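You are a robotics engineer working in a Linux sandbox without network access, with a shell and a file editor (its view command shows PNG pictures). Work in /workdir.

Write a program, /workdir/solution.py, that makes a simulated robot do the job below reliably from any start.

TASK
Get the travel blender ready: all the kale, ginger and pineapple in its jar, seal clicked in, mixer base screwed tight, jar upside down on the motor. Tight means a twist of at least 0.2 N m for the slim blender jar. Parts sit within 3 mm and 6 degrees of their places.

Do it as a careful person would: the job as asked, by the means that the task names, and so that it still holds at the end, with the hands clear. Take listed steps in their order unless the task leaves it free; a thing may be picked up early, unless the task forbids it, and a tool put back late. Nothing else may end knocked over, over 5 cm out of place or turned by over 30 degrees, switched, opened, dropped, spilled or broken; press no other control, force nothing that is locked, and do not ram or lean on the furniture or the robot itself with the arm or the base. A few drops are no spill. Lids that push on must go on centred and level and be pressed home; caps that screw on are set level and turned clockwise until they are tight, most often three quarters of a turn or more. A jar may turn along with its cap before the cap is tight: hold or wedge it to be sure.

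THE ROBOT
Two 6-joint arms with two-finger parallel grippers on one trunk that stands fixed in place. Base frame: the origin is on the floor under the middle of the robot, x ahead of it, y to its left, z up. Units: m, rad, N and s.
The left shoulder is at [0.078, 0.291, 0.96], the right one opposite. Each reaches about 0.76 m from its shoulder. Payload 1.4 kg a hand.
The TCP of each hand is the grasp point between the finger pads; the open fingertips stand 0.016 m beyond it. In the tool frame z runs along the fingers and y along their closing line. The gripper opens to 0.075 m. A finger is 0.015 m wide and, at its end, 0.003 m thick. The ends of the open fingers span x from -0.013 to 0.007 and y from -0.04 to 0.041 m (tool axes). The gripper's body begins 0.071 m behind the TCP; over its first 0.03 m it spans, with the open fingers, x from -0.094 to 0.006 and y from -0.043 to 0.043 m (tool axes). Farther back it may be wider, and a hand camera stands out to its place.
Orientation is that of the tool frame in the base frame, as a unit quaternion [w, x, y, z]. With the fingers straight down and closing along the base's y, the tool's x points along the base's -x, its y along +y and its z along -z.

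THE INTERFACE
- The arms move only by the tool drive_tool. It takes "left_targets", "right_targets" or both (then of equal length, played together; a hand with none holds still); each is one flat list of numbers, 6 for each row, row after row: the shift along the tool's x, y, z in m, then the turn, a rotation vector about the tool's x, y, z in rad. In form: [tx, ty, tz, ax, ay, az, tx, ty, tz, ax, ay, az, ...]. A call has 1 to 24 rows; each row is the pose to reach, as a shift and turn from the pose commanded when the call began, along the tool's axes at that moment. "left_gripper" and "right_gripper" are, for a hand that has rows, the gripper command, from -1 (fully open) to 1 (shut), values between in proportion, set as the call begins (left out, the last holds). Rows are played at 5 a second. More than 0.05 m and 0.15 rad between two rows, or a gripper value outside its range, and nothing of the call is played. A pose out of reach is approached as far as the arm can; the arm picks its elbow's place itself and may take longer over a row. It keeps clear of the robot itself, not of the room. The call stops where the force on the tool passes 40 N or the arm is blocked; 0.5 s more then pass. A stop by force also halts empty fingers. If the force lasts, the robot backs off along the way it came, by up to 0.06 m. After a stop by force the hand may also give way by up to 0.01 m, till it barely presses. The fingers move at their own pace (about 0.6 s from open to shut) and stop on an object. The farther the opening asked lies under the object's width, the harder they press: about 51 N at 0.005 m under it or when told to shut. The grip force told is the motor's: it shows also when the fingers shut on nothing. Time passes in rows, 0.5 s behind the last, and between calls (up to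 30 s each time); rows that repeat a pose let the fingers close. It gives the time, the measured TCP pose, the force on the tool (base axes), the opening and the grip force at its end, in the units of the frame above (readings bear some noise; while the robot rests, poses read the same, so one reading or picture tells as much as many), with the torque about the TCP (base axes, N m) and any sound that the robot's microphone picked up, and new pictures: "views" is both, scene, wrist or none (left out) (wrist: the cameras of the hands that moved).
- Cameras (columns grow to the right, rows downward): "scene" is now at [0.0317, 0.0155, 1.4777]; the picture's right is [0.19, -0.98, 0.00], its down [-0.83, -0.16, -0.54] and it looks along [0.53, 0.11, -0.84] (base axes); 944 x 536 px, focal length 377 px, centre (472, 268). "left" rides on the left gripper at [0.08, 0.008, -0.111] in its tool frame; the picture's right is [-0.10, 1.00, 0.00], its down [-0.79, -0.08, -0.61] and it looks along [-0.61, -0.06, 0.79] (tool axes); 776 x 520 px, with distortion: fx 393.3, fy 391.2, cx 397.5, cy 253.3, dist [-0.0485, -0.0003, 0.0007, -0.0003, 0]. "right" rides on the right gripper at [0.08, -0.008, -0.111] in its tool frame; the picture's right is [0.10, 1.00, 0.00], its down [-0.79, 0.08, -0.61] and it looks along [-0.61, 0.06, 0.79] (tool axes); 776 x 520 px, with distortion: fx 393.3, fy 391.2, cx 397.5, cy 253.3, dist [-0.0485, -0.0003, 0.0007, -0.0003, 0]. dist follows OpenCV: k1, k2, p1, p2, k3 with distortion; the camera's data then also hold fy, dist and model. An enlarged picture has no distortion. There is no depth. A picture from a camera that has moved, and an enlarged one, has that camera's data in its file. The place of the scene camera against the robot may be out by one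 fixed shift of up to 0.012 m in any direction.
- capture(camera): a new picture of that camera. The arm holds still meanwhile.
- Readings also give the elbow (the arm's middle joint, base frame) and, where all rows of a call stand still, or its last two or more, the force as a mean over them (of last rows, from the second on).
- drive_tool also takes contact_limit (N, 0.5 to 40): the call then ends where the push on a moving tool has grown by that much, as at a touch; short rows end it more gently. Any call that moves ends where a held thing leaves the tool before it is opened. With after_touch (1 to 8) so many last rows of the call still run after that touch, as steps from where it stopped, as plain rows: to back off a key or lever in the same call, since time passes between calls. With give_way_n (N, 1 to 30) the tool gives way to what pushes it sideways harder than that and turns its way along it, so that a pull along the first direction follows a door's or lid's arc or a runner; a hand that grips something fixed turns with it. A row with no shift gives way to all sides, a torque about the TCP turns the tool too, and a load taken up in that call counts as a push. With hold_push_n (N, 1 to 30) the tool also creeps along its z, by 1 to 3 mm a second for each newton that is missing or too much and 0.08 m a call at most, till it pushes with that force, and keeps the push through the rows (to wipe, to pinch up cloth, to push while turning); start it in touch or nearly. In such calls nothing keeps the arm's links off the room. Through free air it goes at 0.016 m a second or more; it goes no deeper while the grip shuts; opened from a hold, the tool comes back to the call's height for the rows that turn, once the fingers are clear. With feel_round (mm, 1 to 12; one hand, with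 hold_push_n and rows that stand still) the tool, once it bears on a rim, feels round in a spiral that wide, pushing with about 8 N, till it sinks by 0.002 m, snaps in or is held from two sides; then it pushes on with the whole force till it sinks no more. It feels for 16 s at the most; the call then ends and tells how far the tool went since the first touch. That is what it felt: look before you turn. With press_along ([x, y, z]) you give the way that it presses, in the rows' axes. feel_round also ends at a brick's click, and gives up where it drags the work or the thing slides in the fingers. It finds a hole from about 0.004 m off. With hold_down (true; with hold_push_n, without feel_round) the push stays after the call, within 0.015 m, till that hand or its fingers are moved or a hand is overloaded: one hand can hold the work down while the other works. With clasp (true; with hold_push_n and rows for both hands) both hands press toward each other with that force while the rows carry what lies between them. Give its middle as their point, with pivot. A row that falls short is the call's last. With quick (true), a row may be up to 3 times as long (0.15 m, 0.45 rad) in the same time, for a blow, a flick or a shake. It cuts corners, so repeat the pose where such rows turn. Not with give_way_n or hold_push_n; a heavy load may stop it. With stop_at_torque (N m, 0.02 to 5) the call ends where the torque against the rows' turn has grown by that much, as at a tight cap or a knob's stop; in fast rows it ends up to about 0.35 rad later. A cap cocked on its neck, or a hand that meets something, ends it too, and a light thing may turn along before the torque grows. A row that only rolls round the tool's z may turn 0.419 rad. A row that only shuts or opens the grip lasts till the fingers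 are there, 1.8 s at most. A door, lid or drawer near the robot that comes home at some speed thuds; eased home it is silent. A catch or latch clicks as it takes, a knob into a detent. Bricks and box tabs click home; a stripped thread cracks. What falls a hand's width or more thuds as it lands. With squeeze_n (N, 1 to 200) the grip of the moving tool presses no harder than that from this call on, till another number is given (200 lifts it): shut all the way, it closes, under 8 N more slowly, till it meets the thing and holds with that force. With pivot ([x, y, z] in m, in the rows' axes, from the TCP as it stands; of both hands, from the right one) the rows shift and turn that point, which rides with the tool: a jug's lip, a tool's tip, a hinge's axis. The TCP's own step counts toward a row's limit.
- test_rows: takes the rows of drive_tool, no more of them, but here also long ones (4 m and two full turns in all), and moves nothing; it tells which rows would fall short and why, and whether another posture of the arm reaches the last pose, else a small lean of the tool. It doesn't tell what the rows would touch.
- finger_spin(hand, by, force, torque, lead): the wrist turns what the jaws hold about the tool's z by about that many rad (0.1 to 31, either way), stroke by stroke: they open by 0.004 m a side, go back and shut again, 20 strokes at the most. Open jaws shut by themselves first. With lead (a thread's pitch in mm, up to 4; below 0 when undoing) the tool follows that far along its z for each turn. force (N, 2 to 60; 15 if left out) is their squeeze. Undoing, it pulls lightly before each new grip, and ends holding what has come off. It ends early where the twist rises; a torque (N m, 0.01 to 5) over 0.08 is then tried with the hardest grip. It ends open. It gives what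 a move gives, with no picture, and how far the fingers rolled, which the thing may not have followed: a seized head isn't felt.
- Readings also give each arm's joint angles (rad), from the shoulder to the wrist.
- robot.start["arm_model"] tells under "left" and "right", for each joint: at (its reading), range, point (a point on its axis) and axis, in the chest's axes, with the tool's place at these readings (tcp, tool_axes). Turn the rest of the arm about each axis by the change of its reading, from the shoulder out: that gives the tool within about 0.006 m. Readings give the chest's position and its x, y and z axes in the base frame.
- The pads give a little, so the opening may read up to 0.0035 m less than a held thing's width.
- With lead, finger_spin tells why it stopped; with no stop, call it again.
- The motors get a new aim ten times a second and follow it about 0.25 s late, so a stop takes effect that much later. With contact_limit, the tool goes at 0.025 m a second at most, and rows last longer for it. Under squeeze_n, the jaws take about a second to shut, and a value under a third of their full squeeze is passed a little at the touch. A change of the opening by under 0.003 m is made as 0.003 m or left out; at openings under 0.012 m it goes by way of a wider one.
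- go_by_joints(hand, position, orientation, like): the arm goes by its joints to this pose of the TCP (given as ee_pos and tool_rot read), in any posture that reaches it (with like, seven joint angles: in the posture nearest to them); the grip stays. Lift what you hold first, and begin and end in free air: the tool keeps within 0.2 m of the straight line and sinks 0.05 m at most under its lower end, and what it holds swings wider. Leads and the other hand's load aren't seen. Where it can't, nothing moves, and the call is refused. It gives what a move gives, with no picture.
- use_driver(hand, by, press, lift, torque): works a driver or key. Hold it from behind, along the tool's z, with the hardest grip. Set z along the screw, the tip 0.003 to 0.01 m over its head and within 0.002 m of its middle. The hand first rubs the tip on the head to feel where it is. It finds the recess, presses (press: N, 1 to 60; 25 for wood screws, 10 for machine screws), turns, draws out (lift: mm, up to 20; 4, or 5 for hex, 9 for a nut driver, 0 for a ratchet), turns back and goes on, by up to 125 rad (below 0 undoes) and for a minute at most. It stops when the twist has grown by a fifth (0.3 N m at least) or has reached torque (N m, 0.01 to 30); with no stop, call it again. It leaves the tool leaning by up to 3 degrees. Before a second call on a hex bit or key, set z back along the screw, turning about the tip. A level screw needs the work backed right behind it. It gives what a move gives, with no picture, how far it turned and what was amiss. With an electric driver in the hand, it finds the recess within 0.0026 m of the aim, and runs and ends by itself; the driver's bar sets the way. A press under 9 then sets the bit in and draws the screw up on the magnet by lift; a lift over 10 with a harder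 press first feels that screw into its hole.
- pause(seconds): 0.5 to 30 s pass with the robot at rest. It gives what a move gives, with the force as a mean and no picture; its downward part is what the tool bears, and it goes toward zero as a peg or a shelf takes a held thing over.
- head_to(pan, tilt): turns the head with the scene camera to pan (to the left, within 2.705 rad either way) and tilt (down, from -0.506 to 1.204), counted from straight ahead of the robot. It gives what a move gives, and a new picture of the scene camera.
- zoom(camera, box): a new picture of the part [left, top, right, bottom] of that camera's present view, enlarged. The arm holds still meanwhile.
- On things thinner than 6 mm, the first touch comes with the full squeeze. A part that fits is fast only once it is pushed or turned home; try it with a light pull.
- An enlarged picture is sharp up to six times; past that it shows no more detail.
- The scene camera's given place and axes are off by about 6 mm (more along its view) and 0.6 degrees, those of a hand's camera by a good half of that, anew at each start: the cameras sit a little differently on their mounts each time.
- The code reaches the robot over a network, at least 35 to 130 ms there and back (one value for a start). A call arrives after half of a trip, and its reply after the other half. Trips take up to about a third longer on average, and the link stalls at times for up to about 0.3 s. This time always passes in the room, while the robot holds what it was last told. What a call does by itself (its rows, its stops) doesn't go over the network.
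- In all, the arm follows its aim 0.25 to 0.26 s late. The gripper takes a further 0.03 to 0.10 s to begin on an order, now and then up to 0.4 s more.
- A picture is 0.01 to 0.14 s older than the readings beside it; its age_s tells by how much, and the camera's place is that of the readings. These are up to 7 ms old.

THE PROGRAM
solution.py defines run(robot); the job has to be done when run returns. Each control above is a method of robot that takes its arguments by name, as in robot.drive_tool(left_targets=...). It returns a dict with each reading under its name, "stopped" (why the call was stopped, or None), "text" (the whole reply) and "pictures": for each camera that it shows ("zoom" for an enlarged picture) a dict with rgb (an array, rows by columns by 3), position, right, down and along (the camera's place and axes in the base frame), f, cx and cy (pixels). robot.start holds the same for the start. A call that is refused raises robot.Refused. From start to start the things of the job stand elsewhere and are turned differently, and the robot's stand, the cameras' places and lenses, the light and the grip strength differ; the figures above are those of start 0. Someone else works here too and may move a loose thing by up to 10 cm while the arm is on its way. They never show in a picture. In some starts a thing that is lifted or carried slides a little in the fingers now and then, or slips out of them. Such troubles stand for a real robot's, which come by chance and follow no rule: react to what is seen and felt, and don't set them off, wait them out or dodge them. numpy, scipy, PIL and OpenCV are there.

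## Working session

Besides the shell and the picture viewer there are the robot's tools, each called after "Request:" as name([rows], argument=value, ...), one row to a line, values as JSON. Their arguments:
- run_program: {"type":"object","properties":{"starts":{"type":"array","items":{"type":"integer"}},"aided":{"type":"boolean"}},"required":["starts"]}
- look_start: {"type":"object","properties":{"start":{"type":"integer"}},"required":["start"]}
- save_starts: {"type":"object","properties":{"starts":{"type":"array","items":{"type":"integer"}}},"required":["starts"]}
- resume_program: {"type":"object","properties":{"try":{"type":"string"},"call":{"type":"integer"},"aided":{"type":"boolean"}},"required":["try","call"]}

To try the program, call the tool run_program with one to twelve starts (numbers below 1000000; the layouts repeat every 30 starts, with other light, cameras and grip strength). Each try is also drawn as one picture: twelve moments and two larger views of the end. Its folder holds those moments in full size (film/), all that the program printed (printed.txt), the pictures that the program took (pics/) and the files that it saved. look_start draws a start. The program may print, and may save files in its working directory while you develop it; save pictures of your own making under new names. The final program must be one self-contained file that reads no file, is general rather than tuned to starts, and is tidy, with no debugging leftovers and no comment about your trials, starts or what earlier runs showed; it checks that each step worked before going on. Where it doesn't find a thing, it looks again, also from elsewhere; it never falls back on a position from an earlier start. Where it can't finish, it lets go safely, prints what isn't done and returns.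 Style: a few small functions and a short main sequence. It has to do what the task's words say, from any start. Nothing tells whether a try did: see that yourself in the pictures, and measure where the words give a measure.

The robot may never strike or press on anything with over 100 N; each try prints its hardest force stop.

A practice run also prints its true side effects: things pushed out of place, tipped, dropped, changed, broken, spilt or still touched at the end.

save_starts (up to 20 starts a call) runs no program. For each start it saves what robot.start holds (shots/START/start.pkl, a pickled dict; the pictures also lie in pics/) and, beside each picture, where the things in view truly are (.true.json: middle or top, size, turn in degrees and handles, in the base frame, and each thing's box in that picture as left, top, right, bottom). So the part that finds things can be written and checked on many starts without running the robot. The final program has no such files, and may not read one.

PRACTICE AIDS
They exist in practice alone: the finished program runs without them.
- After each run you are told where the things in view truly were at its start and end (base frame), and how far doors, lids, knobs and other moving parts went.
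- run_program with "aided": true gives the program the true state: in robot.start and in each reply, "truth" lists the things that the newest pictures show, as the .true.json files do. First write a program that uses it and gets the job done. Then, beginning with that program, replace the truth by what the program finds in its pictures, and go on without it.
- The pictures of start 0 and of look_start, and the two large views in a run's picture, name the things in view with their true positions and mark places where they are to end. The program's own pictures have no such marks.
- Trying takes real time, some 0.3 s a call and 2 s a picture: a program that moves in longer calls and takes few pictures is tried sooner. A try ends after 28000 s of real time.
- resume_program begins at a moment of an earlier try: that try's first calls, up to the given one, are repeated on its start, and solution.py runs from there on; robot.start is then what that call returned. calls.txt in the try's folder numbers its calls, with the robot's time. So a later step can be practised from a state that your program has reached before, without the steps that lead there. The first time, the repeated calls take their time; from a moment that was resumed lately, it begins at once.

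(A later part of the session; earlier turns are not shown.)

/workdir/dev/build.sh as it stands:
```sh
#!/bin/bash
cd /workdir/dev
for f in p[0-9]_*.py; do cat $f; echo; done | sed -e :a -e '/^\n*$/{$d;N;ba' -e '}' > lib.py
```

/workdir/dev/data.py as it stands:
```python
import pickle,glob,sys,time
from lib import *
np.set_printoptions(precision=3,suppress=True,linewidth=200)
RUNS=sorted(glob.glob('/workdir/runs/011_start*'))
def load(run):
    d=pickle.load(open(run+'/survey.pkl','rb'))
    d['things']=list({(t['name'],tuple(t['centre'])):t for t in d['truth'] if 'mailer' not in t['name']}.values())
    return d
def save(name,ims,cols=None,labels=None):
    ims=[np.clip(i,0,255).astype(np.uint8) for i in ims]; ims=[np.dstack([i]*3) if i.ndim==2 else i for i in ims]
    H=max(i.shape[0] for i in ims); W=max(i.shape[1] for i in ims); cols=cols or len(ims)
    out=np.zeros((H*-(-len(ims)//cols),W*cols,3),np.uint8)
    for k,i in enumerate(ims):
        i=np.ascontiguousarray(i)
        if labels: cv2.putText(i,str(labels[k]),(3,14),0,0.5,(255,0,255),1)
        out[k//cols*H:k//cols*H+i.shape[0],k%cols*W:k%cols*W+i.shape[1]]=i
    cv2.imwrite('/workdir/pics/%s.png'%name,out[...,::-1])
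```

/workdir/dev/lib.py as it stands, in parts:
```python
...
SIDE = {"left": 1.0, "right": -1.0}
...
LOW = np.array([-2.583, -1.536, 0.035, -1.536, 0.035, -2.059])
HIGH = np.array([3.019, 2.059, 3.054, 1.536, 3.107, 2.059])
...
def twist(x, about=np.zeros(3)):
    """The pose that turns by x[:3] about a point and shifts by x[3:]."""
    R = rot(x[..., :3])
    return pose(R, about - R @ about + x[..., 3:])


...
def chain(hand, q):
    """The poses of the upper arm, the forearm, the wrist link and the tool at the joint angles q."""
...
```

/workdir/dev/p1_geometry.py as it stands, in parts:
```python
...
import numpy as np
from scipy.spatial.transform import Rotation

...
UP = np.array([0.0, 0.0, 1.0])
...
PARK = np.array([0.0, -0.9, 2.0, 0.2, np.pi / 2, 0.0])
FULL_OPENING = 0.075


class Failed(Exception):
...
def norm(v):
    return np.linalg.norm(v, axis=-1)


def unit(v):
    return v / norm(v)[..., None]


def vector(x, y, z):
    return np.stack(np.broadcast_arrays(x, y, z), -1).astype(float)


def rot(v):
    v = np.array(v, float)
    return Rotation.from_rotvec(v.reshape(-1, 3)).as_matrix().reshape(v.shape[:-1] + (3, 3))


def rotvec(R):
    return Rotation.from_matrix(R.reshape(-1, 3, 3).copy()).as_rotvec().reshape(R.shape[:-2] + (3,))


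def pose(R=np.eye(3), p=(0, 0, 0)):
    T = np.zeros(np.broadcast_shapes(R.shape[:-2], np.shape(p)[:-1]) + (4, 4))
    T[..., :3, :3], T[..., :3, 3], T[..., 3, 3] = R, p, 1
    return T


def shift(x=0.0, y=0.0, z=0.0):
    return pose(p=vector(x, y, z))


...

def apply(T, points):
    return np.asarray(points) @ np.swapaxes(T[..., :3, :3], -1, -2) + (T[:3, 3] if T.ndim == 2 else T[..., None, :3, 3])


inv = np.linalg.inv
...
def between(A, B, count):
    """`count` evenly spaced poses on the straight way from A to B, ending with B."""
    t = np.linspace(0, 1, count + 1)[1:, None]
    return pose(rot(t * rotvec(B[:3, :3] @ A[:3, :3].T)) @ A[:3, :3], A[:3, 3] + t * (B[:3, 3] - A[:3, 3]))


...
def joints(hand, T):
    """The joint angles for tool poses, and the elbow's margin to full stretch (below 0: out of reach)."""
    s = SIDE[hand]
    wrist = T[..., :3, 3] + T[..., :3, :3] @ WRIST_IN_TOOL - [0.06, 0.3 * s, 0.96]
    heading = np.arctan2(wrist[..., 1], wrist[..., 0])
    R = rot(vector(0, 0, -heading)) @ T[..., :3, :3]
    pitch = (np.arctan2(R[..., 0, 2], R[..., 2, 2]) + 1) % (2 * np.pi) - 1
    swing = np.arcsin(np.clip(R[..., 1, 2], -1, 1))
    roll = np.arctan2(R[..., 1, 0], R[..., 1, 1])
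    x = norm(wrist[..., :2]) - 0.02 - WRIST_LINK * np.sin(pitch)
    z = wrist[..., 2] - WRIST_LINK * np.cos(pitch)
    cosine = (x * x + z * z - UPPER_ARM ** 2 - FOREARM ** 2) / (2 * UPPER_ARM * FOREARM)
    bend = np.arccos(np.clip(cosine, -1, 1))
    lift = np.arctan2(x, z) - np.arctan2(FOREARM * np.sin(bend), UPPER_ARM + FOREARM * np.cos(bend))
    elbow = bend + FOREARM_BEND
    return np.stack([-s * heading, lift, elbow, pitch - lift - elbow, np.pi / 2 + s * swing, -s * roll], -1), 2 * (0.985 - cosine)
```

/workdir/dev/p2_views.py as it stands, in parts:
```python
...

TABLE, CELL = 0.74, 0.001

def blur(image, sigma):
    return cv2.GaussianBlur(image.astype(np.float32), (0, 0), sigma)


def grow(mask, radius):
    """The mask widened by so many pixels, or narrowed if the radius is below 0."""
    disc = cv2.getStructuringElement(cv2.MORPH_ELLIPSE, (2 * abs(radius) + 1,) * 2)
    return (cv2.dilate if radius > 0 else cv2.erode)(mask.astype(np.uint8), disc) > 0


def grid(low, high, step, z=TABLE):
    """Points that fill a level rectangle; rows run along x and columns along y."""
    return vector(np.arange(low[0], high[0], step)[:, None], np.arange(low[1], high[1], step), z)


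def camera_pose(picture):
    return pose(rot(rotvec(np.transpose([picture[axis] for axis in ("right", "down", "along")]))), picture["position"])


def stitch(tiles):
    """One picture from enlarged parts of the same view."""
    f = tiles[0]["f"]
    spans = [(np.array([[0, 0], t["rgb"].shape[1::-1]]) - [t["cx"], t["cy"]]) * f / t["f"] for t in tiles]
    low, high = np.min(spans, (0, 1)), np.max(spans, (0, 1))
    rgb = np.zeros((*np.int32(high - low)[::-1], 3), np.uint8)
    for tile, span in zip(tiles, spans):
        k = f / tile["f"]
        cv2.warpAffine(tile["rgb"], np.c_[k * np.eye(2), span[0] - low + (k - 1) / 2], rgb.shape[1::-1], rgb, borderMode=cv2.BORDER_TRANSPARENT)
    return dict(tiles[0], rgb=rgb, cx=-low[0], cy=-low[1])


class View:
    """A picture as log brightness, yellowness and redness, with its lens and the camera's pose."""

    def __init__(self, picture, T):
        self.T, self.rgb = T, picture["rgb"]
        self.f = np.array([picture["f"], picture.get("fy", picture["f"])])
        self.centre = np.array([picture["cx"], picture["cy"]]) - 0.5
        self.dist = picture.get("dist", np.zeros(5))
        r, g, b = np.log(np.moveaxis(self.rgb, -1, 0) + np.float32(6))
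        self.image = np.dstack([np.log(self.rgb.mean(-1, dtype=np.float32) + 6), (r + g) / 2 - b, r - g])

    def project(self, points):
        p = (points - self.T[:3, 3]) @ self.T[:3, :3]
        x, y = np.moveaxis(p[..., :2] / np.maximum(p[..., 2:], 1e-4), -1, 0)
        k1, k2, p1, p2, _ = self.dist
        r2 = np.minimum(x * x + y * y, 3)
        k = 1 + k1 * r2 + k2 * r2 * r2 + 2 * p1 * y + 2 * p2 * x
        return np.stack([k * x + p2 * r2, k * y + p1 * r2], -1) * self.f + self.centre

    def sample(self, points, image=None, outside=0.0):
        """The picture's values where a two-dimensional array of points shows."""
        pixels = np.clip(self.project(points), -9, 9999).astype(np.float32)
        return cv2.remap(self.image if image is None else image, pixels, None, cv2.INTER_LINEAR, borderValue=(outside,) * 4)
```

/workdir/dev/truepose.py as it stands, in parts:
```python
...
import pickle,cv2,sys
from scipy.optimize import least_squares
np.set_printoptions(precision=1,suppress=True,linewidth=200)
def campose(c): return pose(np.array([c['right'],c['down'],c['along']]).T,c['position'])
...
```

View /workdir/pics/a.png

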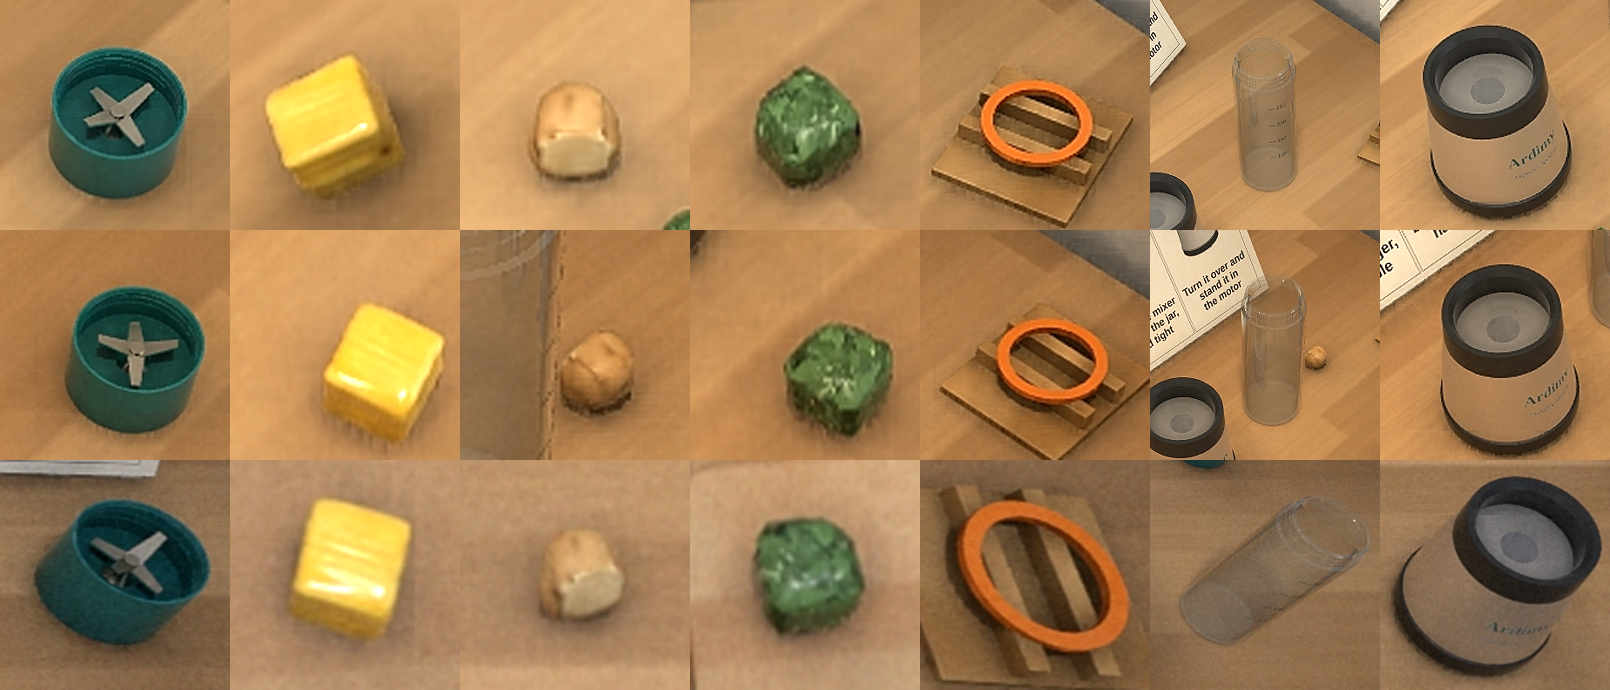

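```bash
cd /workdir/dev; python3 - <<'E'
import re
s=open('p1_geometry.py').read()
s=s.replace("from scipy.spatial.transform import Rotation","from scipy.optimize import least_squares\nfrom scipy.spatial.transform import Rotation")
s=s.replace("FULL_OPENING = 0.075\n","FULL_OPENING = 0.075\nRANDOM = np.random.default_rng(0)\n")
s=s.replace('''def apply(T''','''def spin(angle):
    return pose(rot(vector(0, 0, angle)))


def nudge(T, x):
    """T turned about its own origin by x[:3] and shifted by x[3:], both in the base's axes."""
    return pose(rot(x[..., :3]) @ T[..., :3, :3], T[..., :3, 3] + x[..., 3:])


def offset(A, B):
    """The nudge that takes B to A."""
    return np.concatenate([rotvec(A[..., :3, :3] @ np.swapaxes(B[..., :3, :3], -1, -2)), A[..., :3, 3] - B[..., :3, 3]], -1)


def bearing(v):
    return np.arctan2(v[..., 1], v[..., 0])


def apply(T''')
s=s.replace("heading = np.arctan2(wrist[..., 1], wrist[..., 0])","heading = bearing(wrist)")
s=s.replace('''    t = np.linspace(0, 1, count + 1)[1:, None]
    return pose(rot(t * rotvec(B[:3, :3] @ A[:3, :3].T)) @ A[:3, :3], A[:3, 3] + t * (B[:3, 3] - A[:3, 3]))''','''    return nudge(A, np.linspace(0, offset(B, A), count + 1)[1:])''')
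open('p1_geometry.py','w').write(s)
s=open('p2_views.py').read()
s=s[:s.index('class View')].replace("TABLE, CELL = 0.74, 0.001","TABLE = 0.74")+'''def ramp(x, low, high):
    return np.clip((x - low) / (high - low), 0, 1)


def wood_colour(tint, typical):
    """The commonest tint near the typical one."""
    tint = tint[::4, ::4].reshape(-1, 2)
    for radius in (0.2, 0.12, 0.08):
        typical = np.median(np.r_[tint[norm((tint - typical) * [1, 1.6]) < radius], [typical] * 300], 0)
    return typical


def colour_maps(rgb, typical):
    """Maps that make each material stand out from the wood of the table, and that wood's tint."""
    smooth = blur(rgb, 0.7) + 6
    r, g, b = np.log(np.moveaxis(smooth, -1, 0))
    tint = np.dstack([(r + g) / 2 - b, r - g])
    wood = wood_colour(tint, typical)
    yellow, red = np.moveaxis(tint - wood.astype(np.float32), -1, 0)
    light = np.log(smooth.mean(-1))
    return wood, {
        "light": light,
        "edge": light / 0.12,
        "dark": -light / 0.6,
        "haze": -yellow / 0.07,
        "wood": grow((abs(blur(yellow, 1.5)) < 0.16) & (abs(blur(red, 1.5)) < 0.08), -2).astype(np.float32),
        "grey": ramp(yellow, -0.15, -0.35) * ramp(red, -0.45, -0.38),
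        "green": ramp(red, -0.1, -0.35) * ramp(yellow, -0.4, -0.25),
        "yellow": ramp(yellow, 0.08, 0.4) * ramp(red, 0.2, 0.08),
        "teal": ramp(red, -0.2, -0.6) * ramp(yellow, -0.25, -0.5),
        "orange": ramp(red, 0.08, 0.42) * ramp(yellow, 0.0, 0.15),
    }


class View:
    """A picture's colour maps, with its lens and the camera's pose."""

    def __init__(self, picture, T, wood=(0.54, 0.28)):
        self.T, self.rgb = T, picture["rgb"]
        self.f = np.array([picture["f"], picture.get("fy", picture["f"])])
        self.centre = np.array([picture["cx"], picture["cy"]]) - 0.5
        self.dist = picture.get("dist", np.zeros(5))
        self.wood, self.maps = colour_maps(self.rgb, wood)

    def project(self, points, T=None):
        T = self.T if T is None else T
        p = (points - T[:3, 3]) @ T[:3, :3]
        x, y = np.moveaxis(p[..., :2] / np.maximum(p[..., 2:], 1e-4), -1, 0)
        k1, k2, p1, p2, _ = self.dist
        r2 = np.minimum(x * x + y * y, 3)
        k = 1 + k1 * r2 + k2 * r2 * r2 + 2 * p1 * y + 2 * p2 * x
        return np.stack([k * x + p2 * r2, k * y + p1 * r2], -1) * self.f + self.centre

    def sample(self, name, points, T=None, outside=0.0):
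        """A map's values where a two-dimensional array of points shows."""
        pixels = np.clip(self.project(points, T), -9, 9999).astype(np.float32)
        return cv2.remap(self.maps[name], pixels, None, cv2.INTER_LINEAR, borderValue=outside)
'''
open('p2_views.py','w').write(s)
E
cat > p3_outlines.py <<'E'
# ---------------------------------------------------------------- finding things by their outlines


def lathe(*profile):
    """Points on circles about z, each given as radius and height."""
    angles = np.linspace(0, 2 * np.pi, 48, endpoint=False)
    return np.concatenate([vector(r * np.cos(angles), r * np.sin(angles), z) for r, z in profile])


def block(x, y, z, rounding=0.0005, at=(0, 0, 0)):
    """Points on a box with rounded edges that stands on the given point."""
    ways = unit(np.mgrid[-5:6:2, -5:6:2, -5:6:2].reshape(3, -1).T)
    return np.sign(ways) * (vector(x, y, z) / 2 - rounding) + ways * rounding + [0, 0, z / 2] + at


BITE, BOARD, REST = 0.023, 0.012, 0.015
RING_R, RING_HOLE, RING_H = 0.026, 0.021, 0.004
BASE_R, BASE_H = 0.03, 0.036
JAR_R, JAR_H, NECK_R, NECK_H = 0.03, 0.155, 0.026, 0.018
MOTOR_R, MOTOR_H, COLLAR_R, WELL_DEPTH = 0.048, 0.102, 0.04, 0.02

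# Each thing is a list of convex parts: points on it, the map in which it stands out, and its weight (below 0: a hole).
SHAPES = {
    "kale": [(block(BITE, BITE, BITE, 0.007), "green", 1)],
    "ginger": [(block(BITE, BITE, BITE, 0.0105), "edge", 1)],
    "pineapple": [(block(BITE, BITE, BITE, 0.003), "yellow", 1)],
    "ring": [(lathe((RING_R, 0), (RING_R, RING_H)), "orange", 1), (lathe((RING_HOLE - 0.001, RING_H / 2)), "orange", -0.5)],
    "base": [(lathe((BASE_R, 0), (BASE_R, BASE_H)), "teal", 1)],
    "jar": [(lathe((JAR_R, 0.002), (JAR_R, JAR_H - NECK_H), (NECK_R, JAR_H)), "haze", 1)],
    "motor": [(lathe((COLLAR_R + 0.001, 0.078), (COLLAR_R, MOTOR_H)), "dark", 1), (lathe((MOTOR_R, 0), (MOTOR_R, 0.008), (COLLAR_R, MOTOR_H)), "dark", 1)],
    "board": [(np.concatenate([lathe((0.015, 0), (0.015, BOARD)) + (x, y, 0) for x in (-0.1, 0.1) for y in (-0.06, 0.06)]), "edge", 1)],
    "rest": [(block(0.08, 0.072, 0.004), "edge", 1)] + [(block(0.07, 0.008, 0.011, at=(0, y, 0.004)), "edge", 0.5) for y in (-0.012, 0.012)],
}


def outline(cloud, eye, count):
    """Evenly spread points on the silhouette of a convex cloud, and the outward direction at each."""
    rays = cloud - eye
    axes = np.linalg.svd(rays.mean(0)[None])[2]
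    flat = rays @ axes[1:].T / abs(rays @ axes[:1].T)
    hull = cv2.convexHull(flat.astype(np.float32), returnPoints=False)[:, 0]
    hull = np.r_[hull, hull[0]]
    length = np.r_[0, np.cumsum(norm(np.diff(flat[hull], axis=0)))]
    along = np.linspace(0, length[-1], count, endpoint=False)
    points = np.transpose([np.interp(along, length, c) for c in cloud[hull].T])
    out = unit(np.cross(np.diff(cloud[hull], axis=0)[np.searchsorted(length, along, "right") - 1], points - eye))
    return points, out * np.sign(np.sum(out * (points - cloud.mean(0))))


def contrast(view, shape, T, poses, width=0.0, count=80):
    """How well the picture shows the shape's outline, as it is at T, at each of the poses: from 0 to 1."""
    eye = apply(inv(T), view.T[:3, 3])
    total = 0
    for cloud, name, weight in shape:
        points, out = outline(cloud, eye, count)
        out *= np.maximum(width, 1.3 * norm(points - eye) / view.f[0])[:, None]
        step = np.subtract(*(view.sample(name, apply(poses, points + side * out), outside=np.nan) for side in (-1, 1)))
        step = np.tanh(np.nan_to_num(step))
        total = total + (abs(step * weight) if name == "edge" else step * weight).mean(-1)
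    return total / sum(abs(part[2]) for part in shape)


def fit(views, shape, T, spread):
    """The pose near T at which the outline suits the views best, and its score."""
    spread = np.array(spread, float)
    for _ in range(9):
        steps = RANDOM.normal(size=(100 * np.count_nonzero(spread), 6)) * spread
        scores = np.mean([contrast(view, shape, T, nudge(T, steps), 0.6 * spread[3:].max()) for view in views], 0)
        best = steps[np.argsort(-scores)[:len(steps) // 12]]
        T, spread = nudge(T, best.mean(0)), np.minimum(0.35 * spread + best.std(0), 0.8 * spread)
    return np.mean([contrast(view, shape, T, T[None]) for view in views]), T


def search(view, kind, spots, count=1, yaws=None):
    """The best few places among the spots for an upright thing, as score and pose, the best first."""
    shape, eye = SHAPES[kind], view.T[:3, 3]
    poses = shift(*spots.T) @ spin(bearing(spots - eye)) if yaws is None else shift(*spots.T) @ spin(RANDOM.uniform(*yaws, len(spots)))
    middle = poses[norm(spots - spots.mean(0)).argmin()]
    scores = np.concatenate([contrast(view, shape, middle, part, 0.004, 32) for part in np.array_split(poses, len(poses) // 9000 + 1)])
    found = []
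    while len(found) < count + 2 and scores.max() > 0.1:
        best = scores.argmax()
        found.append(fit([view], shape, poses[best], [0, 0, 0 if yaws is None else 0.08, 0.004, 0.004, 0]))
        scores[norm(spots - spots[best]) < 0.02] = 0
    return sorted(found, key=lambda f: -f[0])[:count]
E
cat > p4_room.py <<'E'
# ---------------------------------------------------------------- the table and what stands round it

MAP_LOW, MAP_HIGH, MAP_STEP = (0.1, -0.8), (1.0, 0.7), 0.0015


def box(T, low, high):
    """A box by its corners in the frame T, as the way into its own frame and its half size."""
    return inv(T @ shift(*np.add(low, high) / 2)), np.subtract(high, low) / 2


def box_distance(points, into, half):
    beyond = abs(apply(into, points)) - half
    return norm(np.maximum(beyond, 0)) + np.minimum(beyond.max(-1), 0)


def largest(mask):
    _, labels, stats, _ = cv2.connectedComponentsWithStats(mask.astype(np.uint8))
    return labels == 1 + np.r_[stats[1:, 4], 0].argmax()


def grain(light, mask, fine, coarse):
    """The pattern of the wood between two scales."""
    mask = mask.astype(np.float32)
    fine, coarse = (blur(light * mask, s) / (blur(mask, s) + 1e-4) for s in (fine, coarse))
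    return np.tanh((fine - coarse) / 0.03) * mask


def grain_direction(light, mask):
    """The direction across the planks, away from the robot."""
    gx, gy = np.gradient(grain(light, mask, 1.5, 5))
    return np.angle(np.sum((gx + 1j * gy)[grow(mask, -6)] ** 2)) / 2


def find_leaflets(feet, frame):
    """Boxes for the leaning leaflets, from points where paper starts behind wood."""
    boxes = []
    while len(feet) > 40 and len(boxes) < 4:
        turns = frame @ spin(np.arange(-0.4, 0.4, 0.01))
        depth = np.rint(apply(inv(turns), feet)[..., 0] / 0.006).astype(int)
        votes = np.array([np.bincount(d.clip(0, 299), minlength=300) for d in depth])
        k, at = np.unravel_index(votes.argmax(), votes.shape)
        if votes[k, at] < 40:
            break
        ends = np.percentile(apply(inv(turns[k]), feet[depth[k] == at])[:, 1], [2, 98])
        sheet = turns[k] @ shift(at * 0.006) @ pose(rot([0, 0.45, 0]))
        boxes.append(box(sheet, (-0.003, ends[0] - 0.02, 0), (0.2, ends[1] + 0.02, 0.3)))
        feet = feet[abs(depth[k] - at) > 3]
    return boxes


class Room:
    """The table, the walls, the leaflets, the pack and the chopping board, as the head camera shows them."""

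    def __init__(self, view):
        ground = grid(MAP_LOW, MAP_HIGH, MAP_STEP)
        wood = view.sample("wood", ground) > 0.9
        top = largest(grow(grow(wood, -4), 4))
        self.frame = shift(z=TABLE) @ spin(grain_direction(view.sample("light", ground), top))
        (self.front, right), (back, _) = np.percentile(apply(inv(self.frame), ground[top])[:, :2], [0.02, 99.98], 0)
        self.table = box(self.frame, (self.front, right, -0.2), (back, 2, 0))
        self.boxes = [box(self.frame, (-2, right - 0.5, -1), (2, right - 0.003, 2)), box(self.frame, (back, -2, -1), (2, 2, 2))]
        inside = box_distance(ground - 0.1 * UP, *self.table) < -0.004
        grey = grow(grow(view.sample("grey", ground) > 0.5, -8), 8)
        before = view.sample("wood", ground - 0.009 * self.frame[:3, 0]) > 0.9
        self.boxes += find_leaflets(ground[grey & ~grow(grey, -1) & before & inside], self.frame)
        pack = ground[largest(view.sample("yellow", ground + 0.036 * UP) * inside * self.is_open(ground) > 0.5)]
        if len(pack) > 900:
            (x, y), size, angle = cv2.minAreaRect(pack[:, :2].astype(np.float32))
            half = np.add(size, 0.03) / 2
            self.boxes.append(box(shift(x, y, TABLE) @ spin(np.radians(angle)), (*-half, 0), (*half, 0.038)))
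        self.board = self.find_board(view)
        rim = box_distance(ground, *self.board)
        self.ground = ground + (rim < 0)[..., None] * BOARD * UP
        self.bare = inside & (abs(rim) > 0.012) & self.is_open(ground)

    def is_open(self, points):
        """Whether the points of the table's plane lie on it, clear of what stands there for good."""
        clear = np.min([box_distance(points, *b) for b in self.boxes], 0) > 0.008
        return clear & (box_distance(points - 0.1 * UP, *self.table) < 0)

    def find_board(self, view):
        spots = self.spots(0.003, 0.07)
        yaw = bearing(self.frame[:3, 1])
        _, T = search(view, "board", spots[spots[:, 0] < 0.65], 5, (yaw - 0.2, yaw + 0.2))[0]
        return box(T, (-0.115, -0.075, -0.1), (0.115, 0.075, BOARD))

    def spots(self, step=0.004, margin=0.01):
        """Places where something may stand."""
        points = grid(MAP_LOW, MAP_HIGH, step).reshape(-1, 3)
        return points[self.is_open(points) & (box_distance(points - 0.1 * UP, *self.table) < -margin)]
E
./build.sh
cat >> data.py <<'E'
def draw(v,im,kind,T,col=(255,0,255),shape=None):
    for cloud,_,_ in shape or SHAPES[kind]:
        P=apply(T,outline(cloud,apply(inv(T),v.T[:3,3]),60)[0])
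        for p in v.project(P): cv2.circle(im,tuple(np.int32(np.clip(p,-999,9999)*16)),8,col,-1,cv2.LINE_AA,4)
def drawbox(v,im,b,col=(0,255,255)):
    T=inv(b[0]); C=np.mgrid[-1:2:2,-1:2:2,-1:2:2].reshape(3,-1).T*b[1]
    for i in range(8):
        for j in range(i):
            if bin(i^j).count('1')==1:
                P=apply(T,np.linspace(C[i],C[j],200)); P=P[(P-v.T[:3,3])@v.T[:3,2]>0.1]
                if len(P): cv2.polylines(im,[np.int32(v.project(P))],False,col,2)
E
python3 - <<'E'
from data import *
ims=[]
for run in RUNS:
    d=load(run); p=stitch(d['tiles']); t=time.time(); v=View(p,camera_pose(p)); room=Room(v); im=v.rgb.copy()
    for b in room.boxes[2:]+[room.table,(room.board[0]@shift(z=-0.05),room.board[1]*[1,1,0.1])]: drawbox(v,im,b)
    B=inv(room.board[0]); tb=[t for t in d['things'] if 'board' in t['name']]
    print(run[-2:],'%.1fs'%(time.time()-t),np.degrees(bearing(room.frame[:3,0])).round(1),len(room.boxes),B[:2,3],np.degrees(bearing(B[:3,0])).round(),[(t['centre'],t['yaw']) for t in tb])
    ims.append(cv2.resize(im,None,fx=.25,fy=.25,interpolation=cv2.INTER_AREA))
save('a',ims,4,[r[-2:] for r in RUNS])
E
```

```text
60 2.7s 46.8 4 [0.335 0.22 ] 135.0 [([0.339, 0.219, 0.746], -45.0)]
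62 2.4s 46.6 3 [0.307 0.263] 135.0 [([0.304, 0.255, 0.746], -45.0)]
64 2.1s 47.0 4 [0.328 0.139] 135.0 [([0.339, 0.148, 0.746], -45.0)]
69 2.0s 43.7 4 [0.334 0.292] 130.0 [([0.333, 0.293, 0.746], -50.0)]
73 2.1s 3.1 4 [ 0.455 -0.031] 91.0 [([0.445, -0.035, 0.746], -90.0)]
78 2.5s 2.8 6 [ 0.333 -0.143] 95.0 [([0.333, -0.143, 0.746], -85.0)]
80 2.0s 46.6 4 [0.312 0.18 ] 136.0 [([0.311, 0.179, 0.746], -44.0)]
82 2.4s 2.8 6 [0.398 0.116] 90.0 [([0.395, 0.115, 0.746], -90.0)]
86 1.9s 48.1 3 [0.301 0.253] 135.0 [([0.304, 0.255, 0.746], -45.0)]
89 2.0s 47.5 4 [0.3  0.18] 135.0 [([0.304, 0.184, 0.746], -45.0)]
```

```bash
cd /workdir/dev; python3 - <<'E'
s=open('p4_room.py').read()
a=s.index('def grain_direction'); b=s.index('def find_leaflets')
s=s[:a]+'''def plank_direction(points, pattern):
    """The heading across the planks: seen from there the pattern lines up best."""
    headings = np.arange(-1.2, 1.2, 0.004)
    lines = [np.bincount(np.int32((points[:, :2] @ [np.cos(h), np.sin(h)] + 2) / 0.003), pattern) for h in headings]
    return headings[np.argmax([np.sum(line ** 2) for line in lines])]


'''+s[b:]
s=s.replace('''        self.frame = shift(z=TABLE) @ spin(grain_direction(view.sample("light", ground), top))''','''        pattern = grain(view.sample("light", ground), top, 1.5, 8)
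        self.frame = shift(z=TABLE) @ spin(plank_direction(ground[top][::3], pattern[top][::3]))''')
open('p4_room.py','w').write(s)
E
./build.sh; rm ../pics/a.png
cat > t_room.py <<'E'
from data import *
ims=[]
for run in RUNS:
    d=load(run); p=stitch(d['tiles']); t=time.time(); v=View(p,camera_pose(p)); room=Room(v); im=v.rgb.copy()
    for b in room.boxes[2:]+[room.table,(room.board[0]@shift(z=-0.05),room.board[1]*[1,1,0.1])]: drawbox(v,im,b)
    print(run[-2:],'%.1fs'%(time.time()-t),np.degrees(bearing(room.frame[:3,0])).round(1),len(room.boxes),end=' | ')
    ims.append(cv2.resize(im,None,fx=.25,fy=.25,interpolation=cv2.INTER_AREA))
save('a',ims,4,[r[-2:] for r in RUNS])
E
python3 t_room.py
```

```text
60 3.1s 44.7 4 | 62 2.7s 44.9 3 | 64 2.5s 45.4 4 | 69 2.3s 45.4 4 | 73 2.4s 0.5 4 | 78 2.8s 0.5 5 | 80 2.3s 44.9 4 | 82 2.6s 0.0 5 | 86 2.2s 45.8 3 | 89 2.3s 45.1 4 | 
```

View /workdir/pics/a.png

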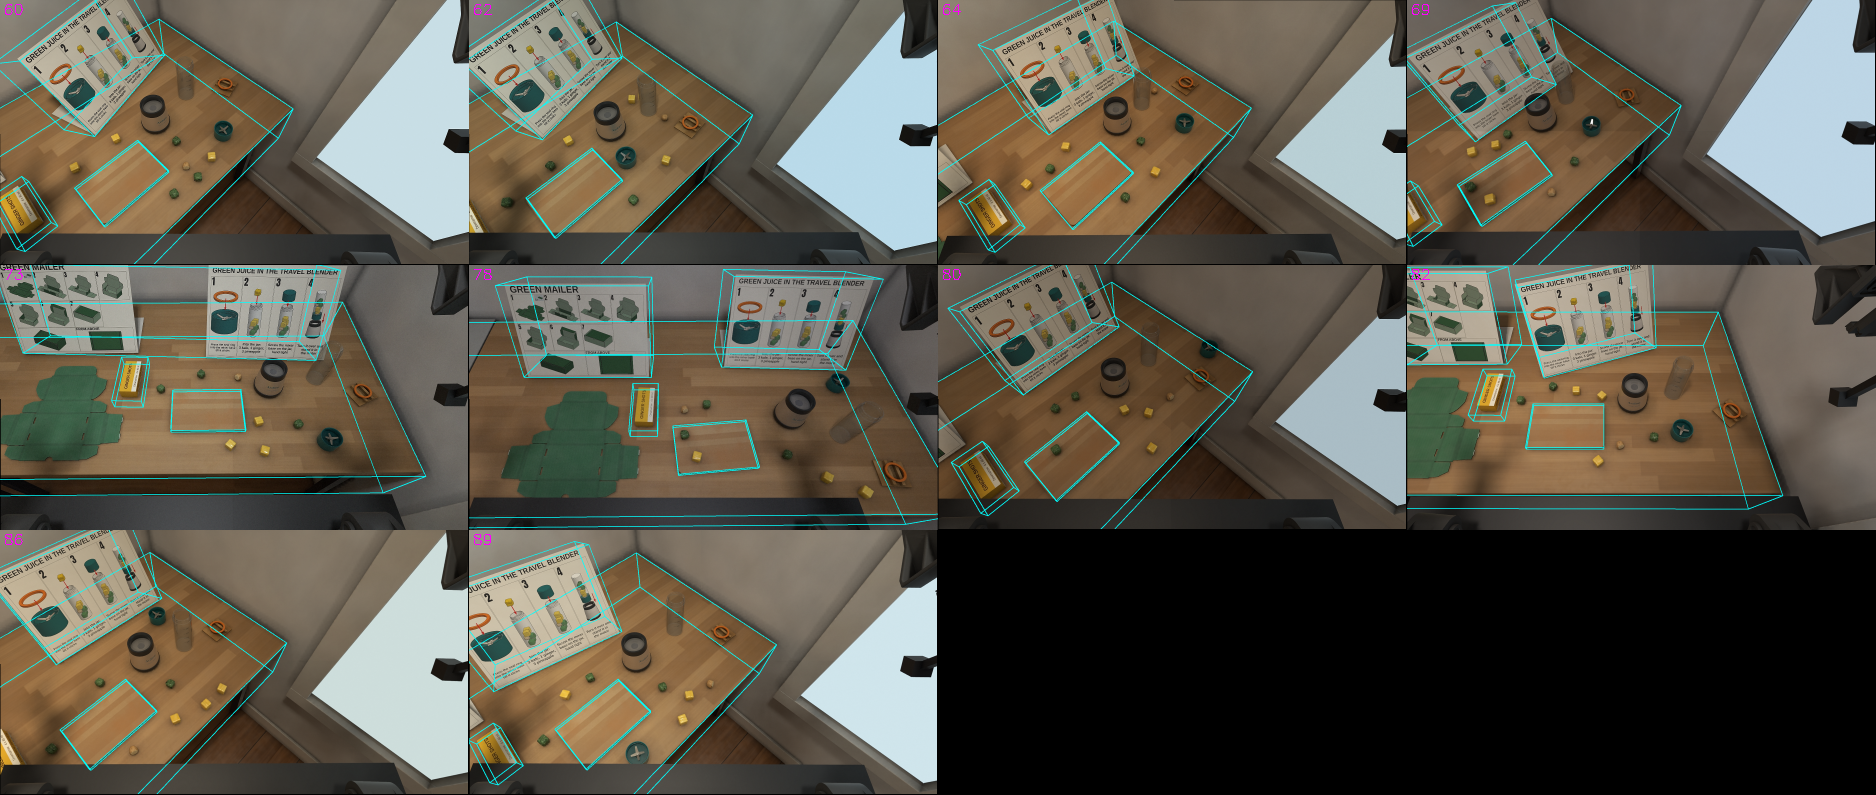

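```bash
cd /workdir/dev; python3 - <<'E'
s=open('p4_room.py').read()
s=s.replace('''before = view.sample("wood", ground - 0.009 * self.frame[:3, 0]) > 0.9''','''before = view.sample("grey", ground - 0.012 * self.frame[:3, 0]) < 0.3''')
open('p4_room.py','w').write(s)
s=open('p2_views.py').read()
a=s.index('def stitch'); b=s.index('def ramp')
s=s[:a]+'''def stitch(pictures):
    """One picture of the whole table from the head camera's picture and enlarged parts of it."""
    f, centre = pictures[-1]["f"], pictures[-1]["f"] * np.array([1.05, 0.5])
    rgb = np.zeros((*np.int32(2 * centre[::-1]), 3), np.uint8)
    for part in pictures:
        k = f / part["f"]
        move = np.c_[k * np.eye(2), centre - 0.5 - k * (np.array([part["cx"], part["cy"]]) - 0.5)]
        cv2.warpAffine(part["rgb"], move, rgb.shape[1::-1], rgb, borderMode=cv2.BORDER_TRANSPARENT)
    return {"rgb": rgb, "f": f, "cx": centre[0], "cy": centre[1]}


'''+s[b:]
open('p2_views.py','w').write(s)
E
cat > p5_calibration.py <<'E'
# ---------------------------------------------------------------- calibration by the grain of the table

SLACK = np.repeat([0.003, 0.0007], 3)
HEAD_SPREAD = np.repeat([0.008, 0.006], 3)
ARM_SPREAD = np.r_[0.015, 0.015, 0.015, 0.05, 0.05, 0.03, np.repeat([0.005, 0.0025, 0.003, 0.002], 3)]


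def patterns(views, poses, ground, bare, scales):
    """The grain on the ground as each view shows it, and where both see bare wood."""
    for view, T in zip(views, poses):
        bare = bare & (view.sample("wood", ground, T) > 0.99)
    return *(grain(view.sample("light", ground, T), bare, *scales) for view, T in zip(views, poses)), bare


def align_roughly(view, head, guesses, ground, bare):
    """The guess of the camera's pose that suits the head camera's map best, shifted along the table to fit."""
    ground, bare, margin = ground[::2, ::2], bare[::2, ::2], 14
    mapped = np.pad(patterns([head], [head.T], ground, bare, (1, 4))[0], margin)
    found = []
    for T in guesses:
        seen, mask = patterns([view], [T], ground, bare, (1, 4))
        scores = cv2.matchTemplate(mapped, seen, cv2.TM_CCORR) / np.sqrt(mask.sum() + 1)
        steps = np.subtract(np.unravel_index(scores.argmax(), scores.shape), margin)
        found.append((scores.max(), shift(*steps * 2 * MAP_STEP) @ T))
    return max(found, key=lambda f: f[0])[1]


def align(view, head, T, ground, bare):
    """The poses of both cameras at which their pictures of the grain agree, the weights of that finding, and its quality."""
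    poses, stiffness = np.array([T, head.T]), np.diag(np.repeat([100, 300, 400, 600], 3))
    for scales in [(3, 9)] * 3 + [(2, 6)] * 3 + [(1.1, 4)] * 6:
        a, b, mask = patterns([view, head], poses, ground, bare, scales)
        a, b = (p / np.sqrt(blur(p * p, 9) + 1e-3) for p in (a, b))
        likeness = blur(a * b, 9)
        used = grow(mask, -1) & (likeness > 0)
        gx, gy = (g[used] for g in np.gradient((a + b) / 2, MAP_STEP))
        columns = []
        for sign, pose_ in zip((1, -1), poses):
            ray = ground[used] - pose_[:3, 3]
            slope = sign * vector(gx, gy, -(gx * ray[:, 0] + gy * ray[:, 1]) / ray[:, 2])
            columns += [np.cross(ray, slope), slope]
        weight = (likeness / np.sqrt(1 + (a - b) ** 2))[used, None] / 4
        J, miss = np.hstack(columns) * weight, (a - b)[used] * weight[:, 0]
        poses = nudge(poses, 1.5 * np.linalg.solve(J.T @ J + stiffness ** 2, J.T @ miss).reshape(2, 6))
    weights = np.linalg.qr(np.r_[np.c_[J[:, :6], J], np.eye(18)[:6] / SLACK[:, None], np.zeros((12, 18))], mode="r")[6:, 6:]
    return poses, weights, np.sum(likeness[mask]) / (mask.sum() + 1500)


class Calibration:
    """The errors of the head camera's place and, for each arm, of its joints, its camera's mount and its stand."""

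    def __init__(self, head, mounts):
        self.nominal_head, self.mounts, self.matches = head, mounts, {hand: [] for hand in SIDE}
        self.spread = np.r_[HEAD_SPREAD, ARM_SPREAD, ARM_SPREAD]
        self.x, self.covariance = 0 * self.spread, np.diag(self.spread ** 2)

    def errors(self, hand, x=None):
        joint, mount, stand = np.reshape((self.x if x is None else x)[6:], (2, 3, 6))[int(hand == "right")]
        return joint, twist(mount), twist(stand, np.array([0.06, 0.3 * SIDE[hand], 0.96]))

    def head(self, x=None):
        return nudge(self.nominal_head, (self.x if x is None else x)[:6])

    def links(self, hand, q, x=None):
        joint, _, stand = self.errors(hand, x)
        return [stand @ link for link in chain(hand, q + joint)]

    def camera(self, hand, q, x=None):
        return self.links(hand, q, x)[-1] @ self.mounts[hand] @ self.errors(hand, x)[1]

    def joints(self, hand, T):
        """The joint readings at which the tool is truly at T, and the least margin to a joint's limit."""
        joint, _, stand = self.errors(hand)
        q, stretch = joints(hand, inv(stand) @ T)
        q = q - joint
        return q, np.minimum(np.minimum(q - LOW, HIGH - q).min(-1), stretch)

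    def misfit(self, x):
        misses = [x / self.spread]
        for hand in SIDE:
            if self.matches[hand]:
                q, poses, weights = map(np.array, zip(*self.matches[hand]))
                miss = np.einsum("nij,nj->ni", weights, np.c_[offset(self.camera(hand, q, x), poses[:, 0]), offset(self.head(x), poses[:, 1])])
                misses.append((miss / (1 + np.sum(miss ** 2, 1, keepdims=True) / 25) ** 0.25).ravel())
        return np.concatenate(misses)

    def add(self, hand, q, view, head, room):
        """Matches a picture of a hand camera to the map; if it fits, learns from it and gives the view its pose."""
        near = room.bare & (view.sample("wood", room.ground) > 0) & (norm(room.ground - view.T[:3, 3]) < 0.5)
        if near.sum() < 2000:
            return False
        window = tuple(slice(i.min(), i.max()) for i in np.nonzero(grow(near, 12)))
        ground, bare = room.ground[window], room.bare[window]
        draws = RANDOM.multivariate_normal(self.x, self.covariance, 2 if len(self.matches[hand]) > 3 else 40)
        T = align_roughly(view, head, [view.T] + [self.camera(hand, q, x) for x in draws], ground, bare)
        poses, weights, view.quality = align(view, head, T, ground, bare)
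        if view.quality < 0.3:
            return False
        self.matches[hand].append((q, poses, weights))
        solved = least_squares(self.misfit, self.x, x_scale=self.spread, ftol=1e-4)
        self.x, self.covariance = solved.x, inv(solved.jac.T @ solved.jac)
        T = self.camera(hand, q)
        miss = weights @ np.r_[offset(T, poses[0]), offset(self.head(), poses[1])]
        view.T = nudge(T, -SLACK ** 2 * (weights[:, :6].T @ miss))
        return True
E
./build.sh
cat >> data.py <<'E'
def mounts(start): return {h:inv(chain(h,np.delete(start[h+'_joint angles'],2))[-1])@camera_pose(start['pictures'][h]) for h in SIDE}
E
cat > t_cal.py <<'E'
from data import *
import copy
for run in [r for r in RUNS if len(sys.argv)<2 or r[-2:] in sys.argv]:
    d=load(run); cal=Calibration(camera_pose(d['wide']),mounts(d['start'])); head=View(stitch([d['wide']]+d['tiles']),cal.head()); room=Room(head)
    t=time.time(); views=[]; ql=[]
    for h,q,p in d['views']:
        v=View(p,cal.camera(h,q),head.wood); v.quality=0; ok=cal.add(h,q,v,head,room); views.append(v); ql.append(v.quality)
    print(run[-2:],'%.0fs'%(time.time()-t),np.round(ql,2))
    x=cal.x.reshape(7,6)*np.array([[57.3]*3+[1000]*3]*7); x[[1,4],3:]*=0.0573
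    np.set_printoptions(precision=1)
    r=cal.misfit(cal.x)[42:].reshape(-1,12)
    print('  head',x[0],'chi',(r**2).sum(1).round()); print('  L',*x[1:4]); print('  R',*x[4:]); np.set_printoptions(precision=3)
    pickle.dump((cal,[v.T for v in views]),open(run+'/cal.pkl','wb'))
E
python3 t_cal.py 60 78 69
```

```text
60 21s [0.65 0.68 0.67 0.63 0.68 0.6  0.65 0.7  0.66 0.65 0.65 0.68 0.68 0.62 0.61 0.69]
  head [-0.2 -0.2  1.  14.4  1.1 -5.5] chi [4. 7. 1. 2. 3. 5. 2. 1. 1. 1. 2. 2. 3. 2. 3. 3.]
  L [-0.5  0.2  0.3 -1.4  1.8  1. ] [-0.1 -0.  -0.1  0.7  0.9 -2.1] [-0.  -0.1  0.   1.6  0.7 -0.6]
  R [ 0.7  0.2 -0.2 -4.4 -0.7 -0.5] [-0.2  0.1  0.  -0.1  2.5 -1.9] [-0.1 -0.1  0.  -3.2 -0.8  0.4]
69 19s [0.68 0.65 0.67 0.62 0.69 0.66 0.65 0.68 0.69 0.71 0.7  0.68 0.66 0.68 0.7  0.73]
  head [ 0.3  0.3  0.5  9.4  0.6 -6.1] chi [ 5.  3.  2.  4.  4. 11.  3.  1.  5.  4.  3.  5.  2.  4.  2.  1.]
  L [-1.2  0.4 -0.2 -0.  -1.1 -4.4] [-0.1 -0.1 -0.   2.9 -0.8 -2.3] [ 0.1 -0.2  0.   1.2  0.2 -1.6]
  R [ 0.4  0.4 -0.3 -2.8 -0.6  2. ] [-0.2  0.   0.1 -0.3 -0.8 -0. ] [-0.1 -0.1  0.  -2.3 -0.3  0.9]
78 20s [0.51 0.55 0.55 0.51 0.57 0.6  0.53 0.6  0.58 0.62 0.62 0.59 0.6  0.58 0.55 0.63]
  head [ 0.1  0.1  0.3  6.  -0.5 -3.6] chi [28. 13.  2.  2.  2.  4.  4.  3.  5.  3.  2.  1.  5.  4.  2.  2.]
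  L [-0.2  0.3  0.1 -0.6  0.7 -1.1] [-0.4 -0.1 -0.  -1.4 -3.6 -4.7] [ 0.1 -0.2  0.   0.5 -0.6 -0.1]
  R [ 0.2  0.2 -0.  -1.5 -0.9 -4. ] [ 0.  -0.1 -0.2 -1.2 -0.2 -0.6] [-0.3 -0.2  0.  -1.1  0.7 -1.6]
```

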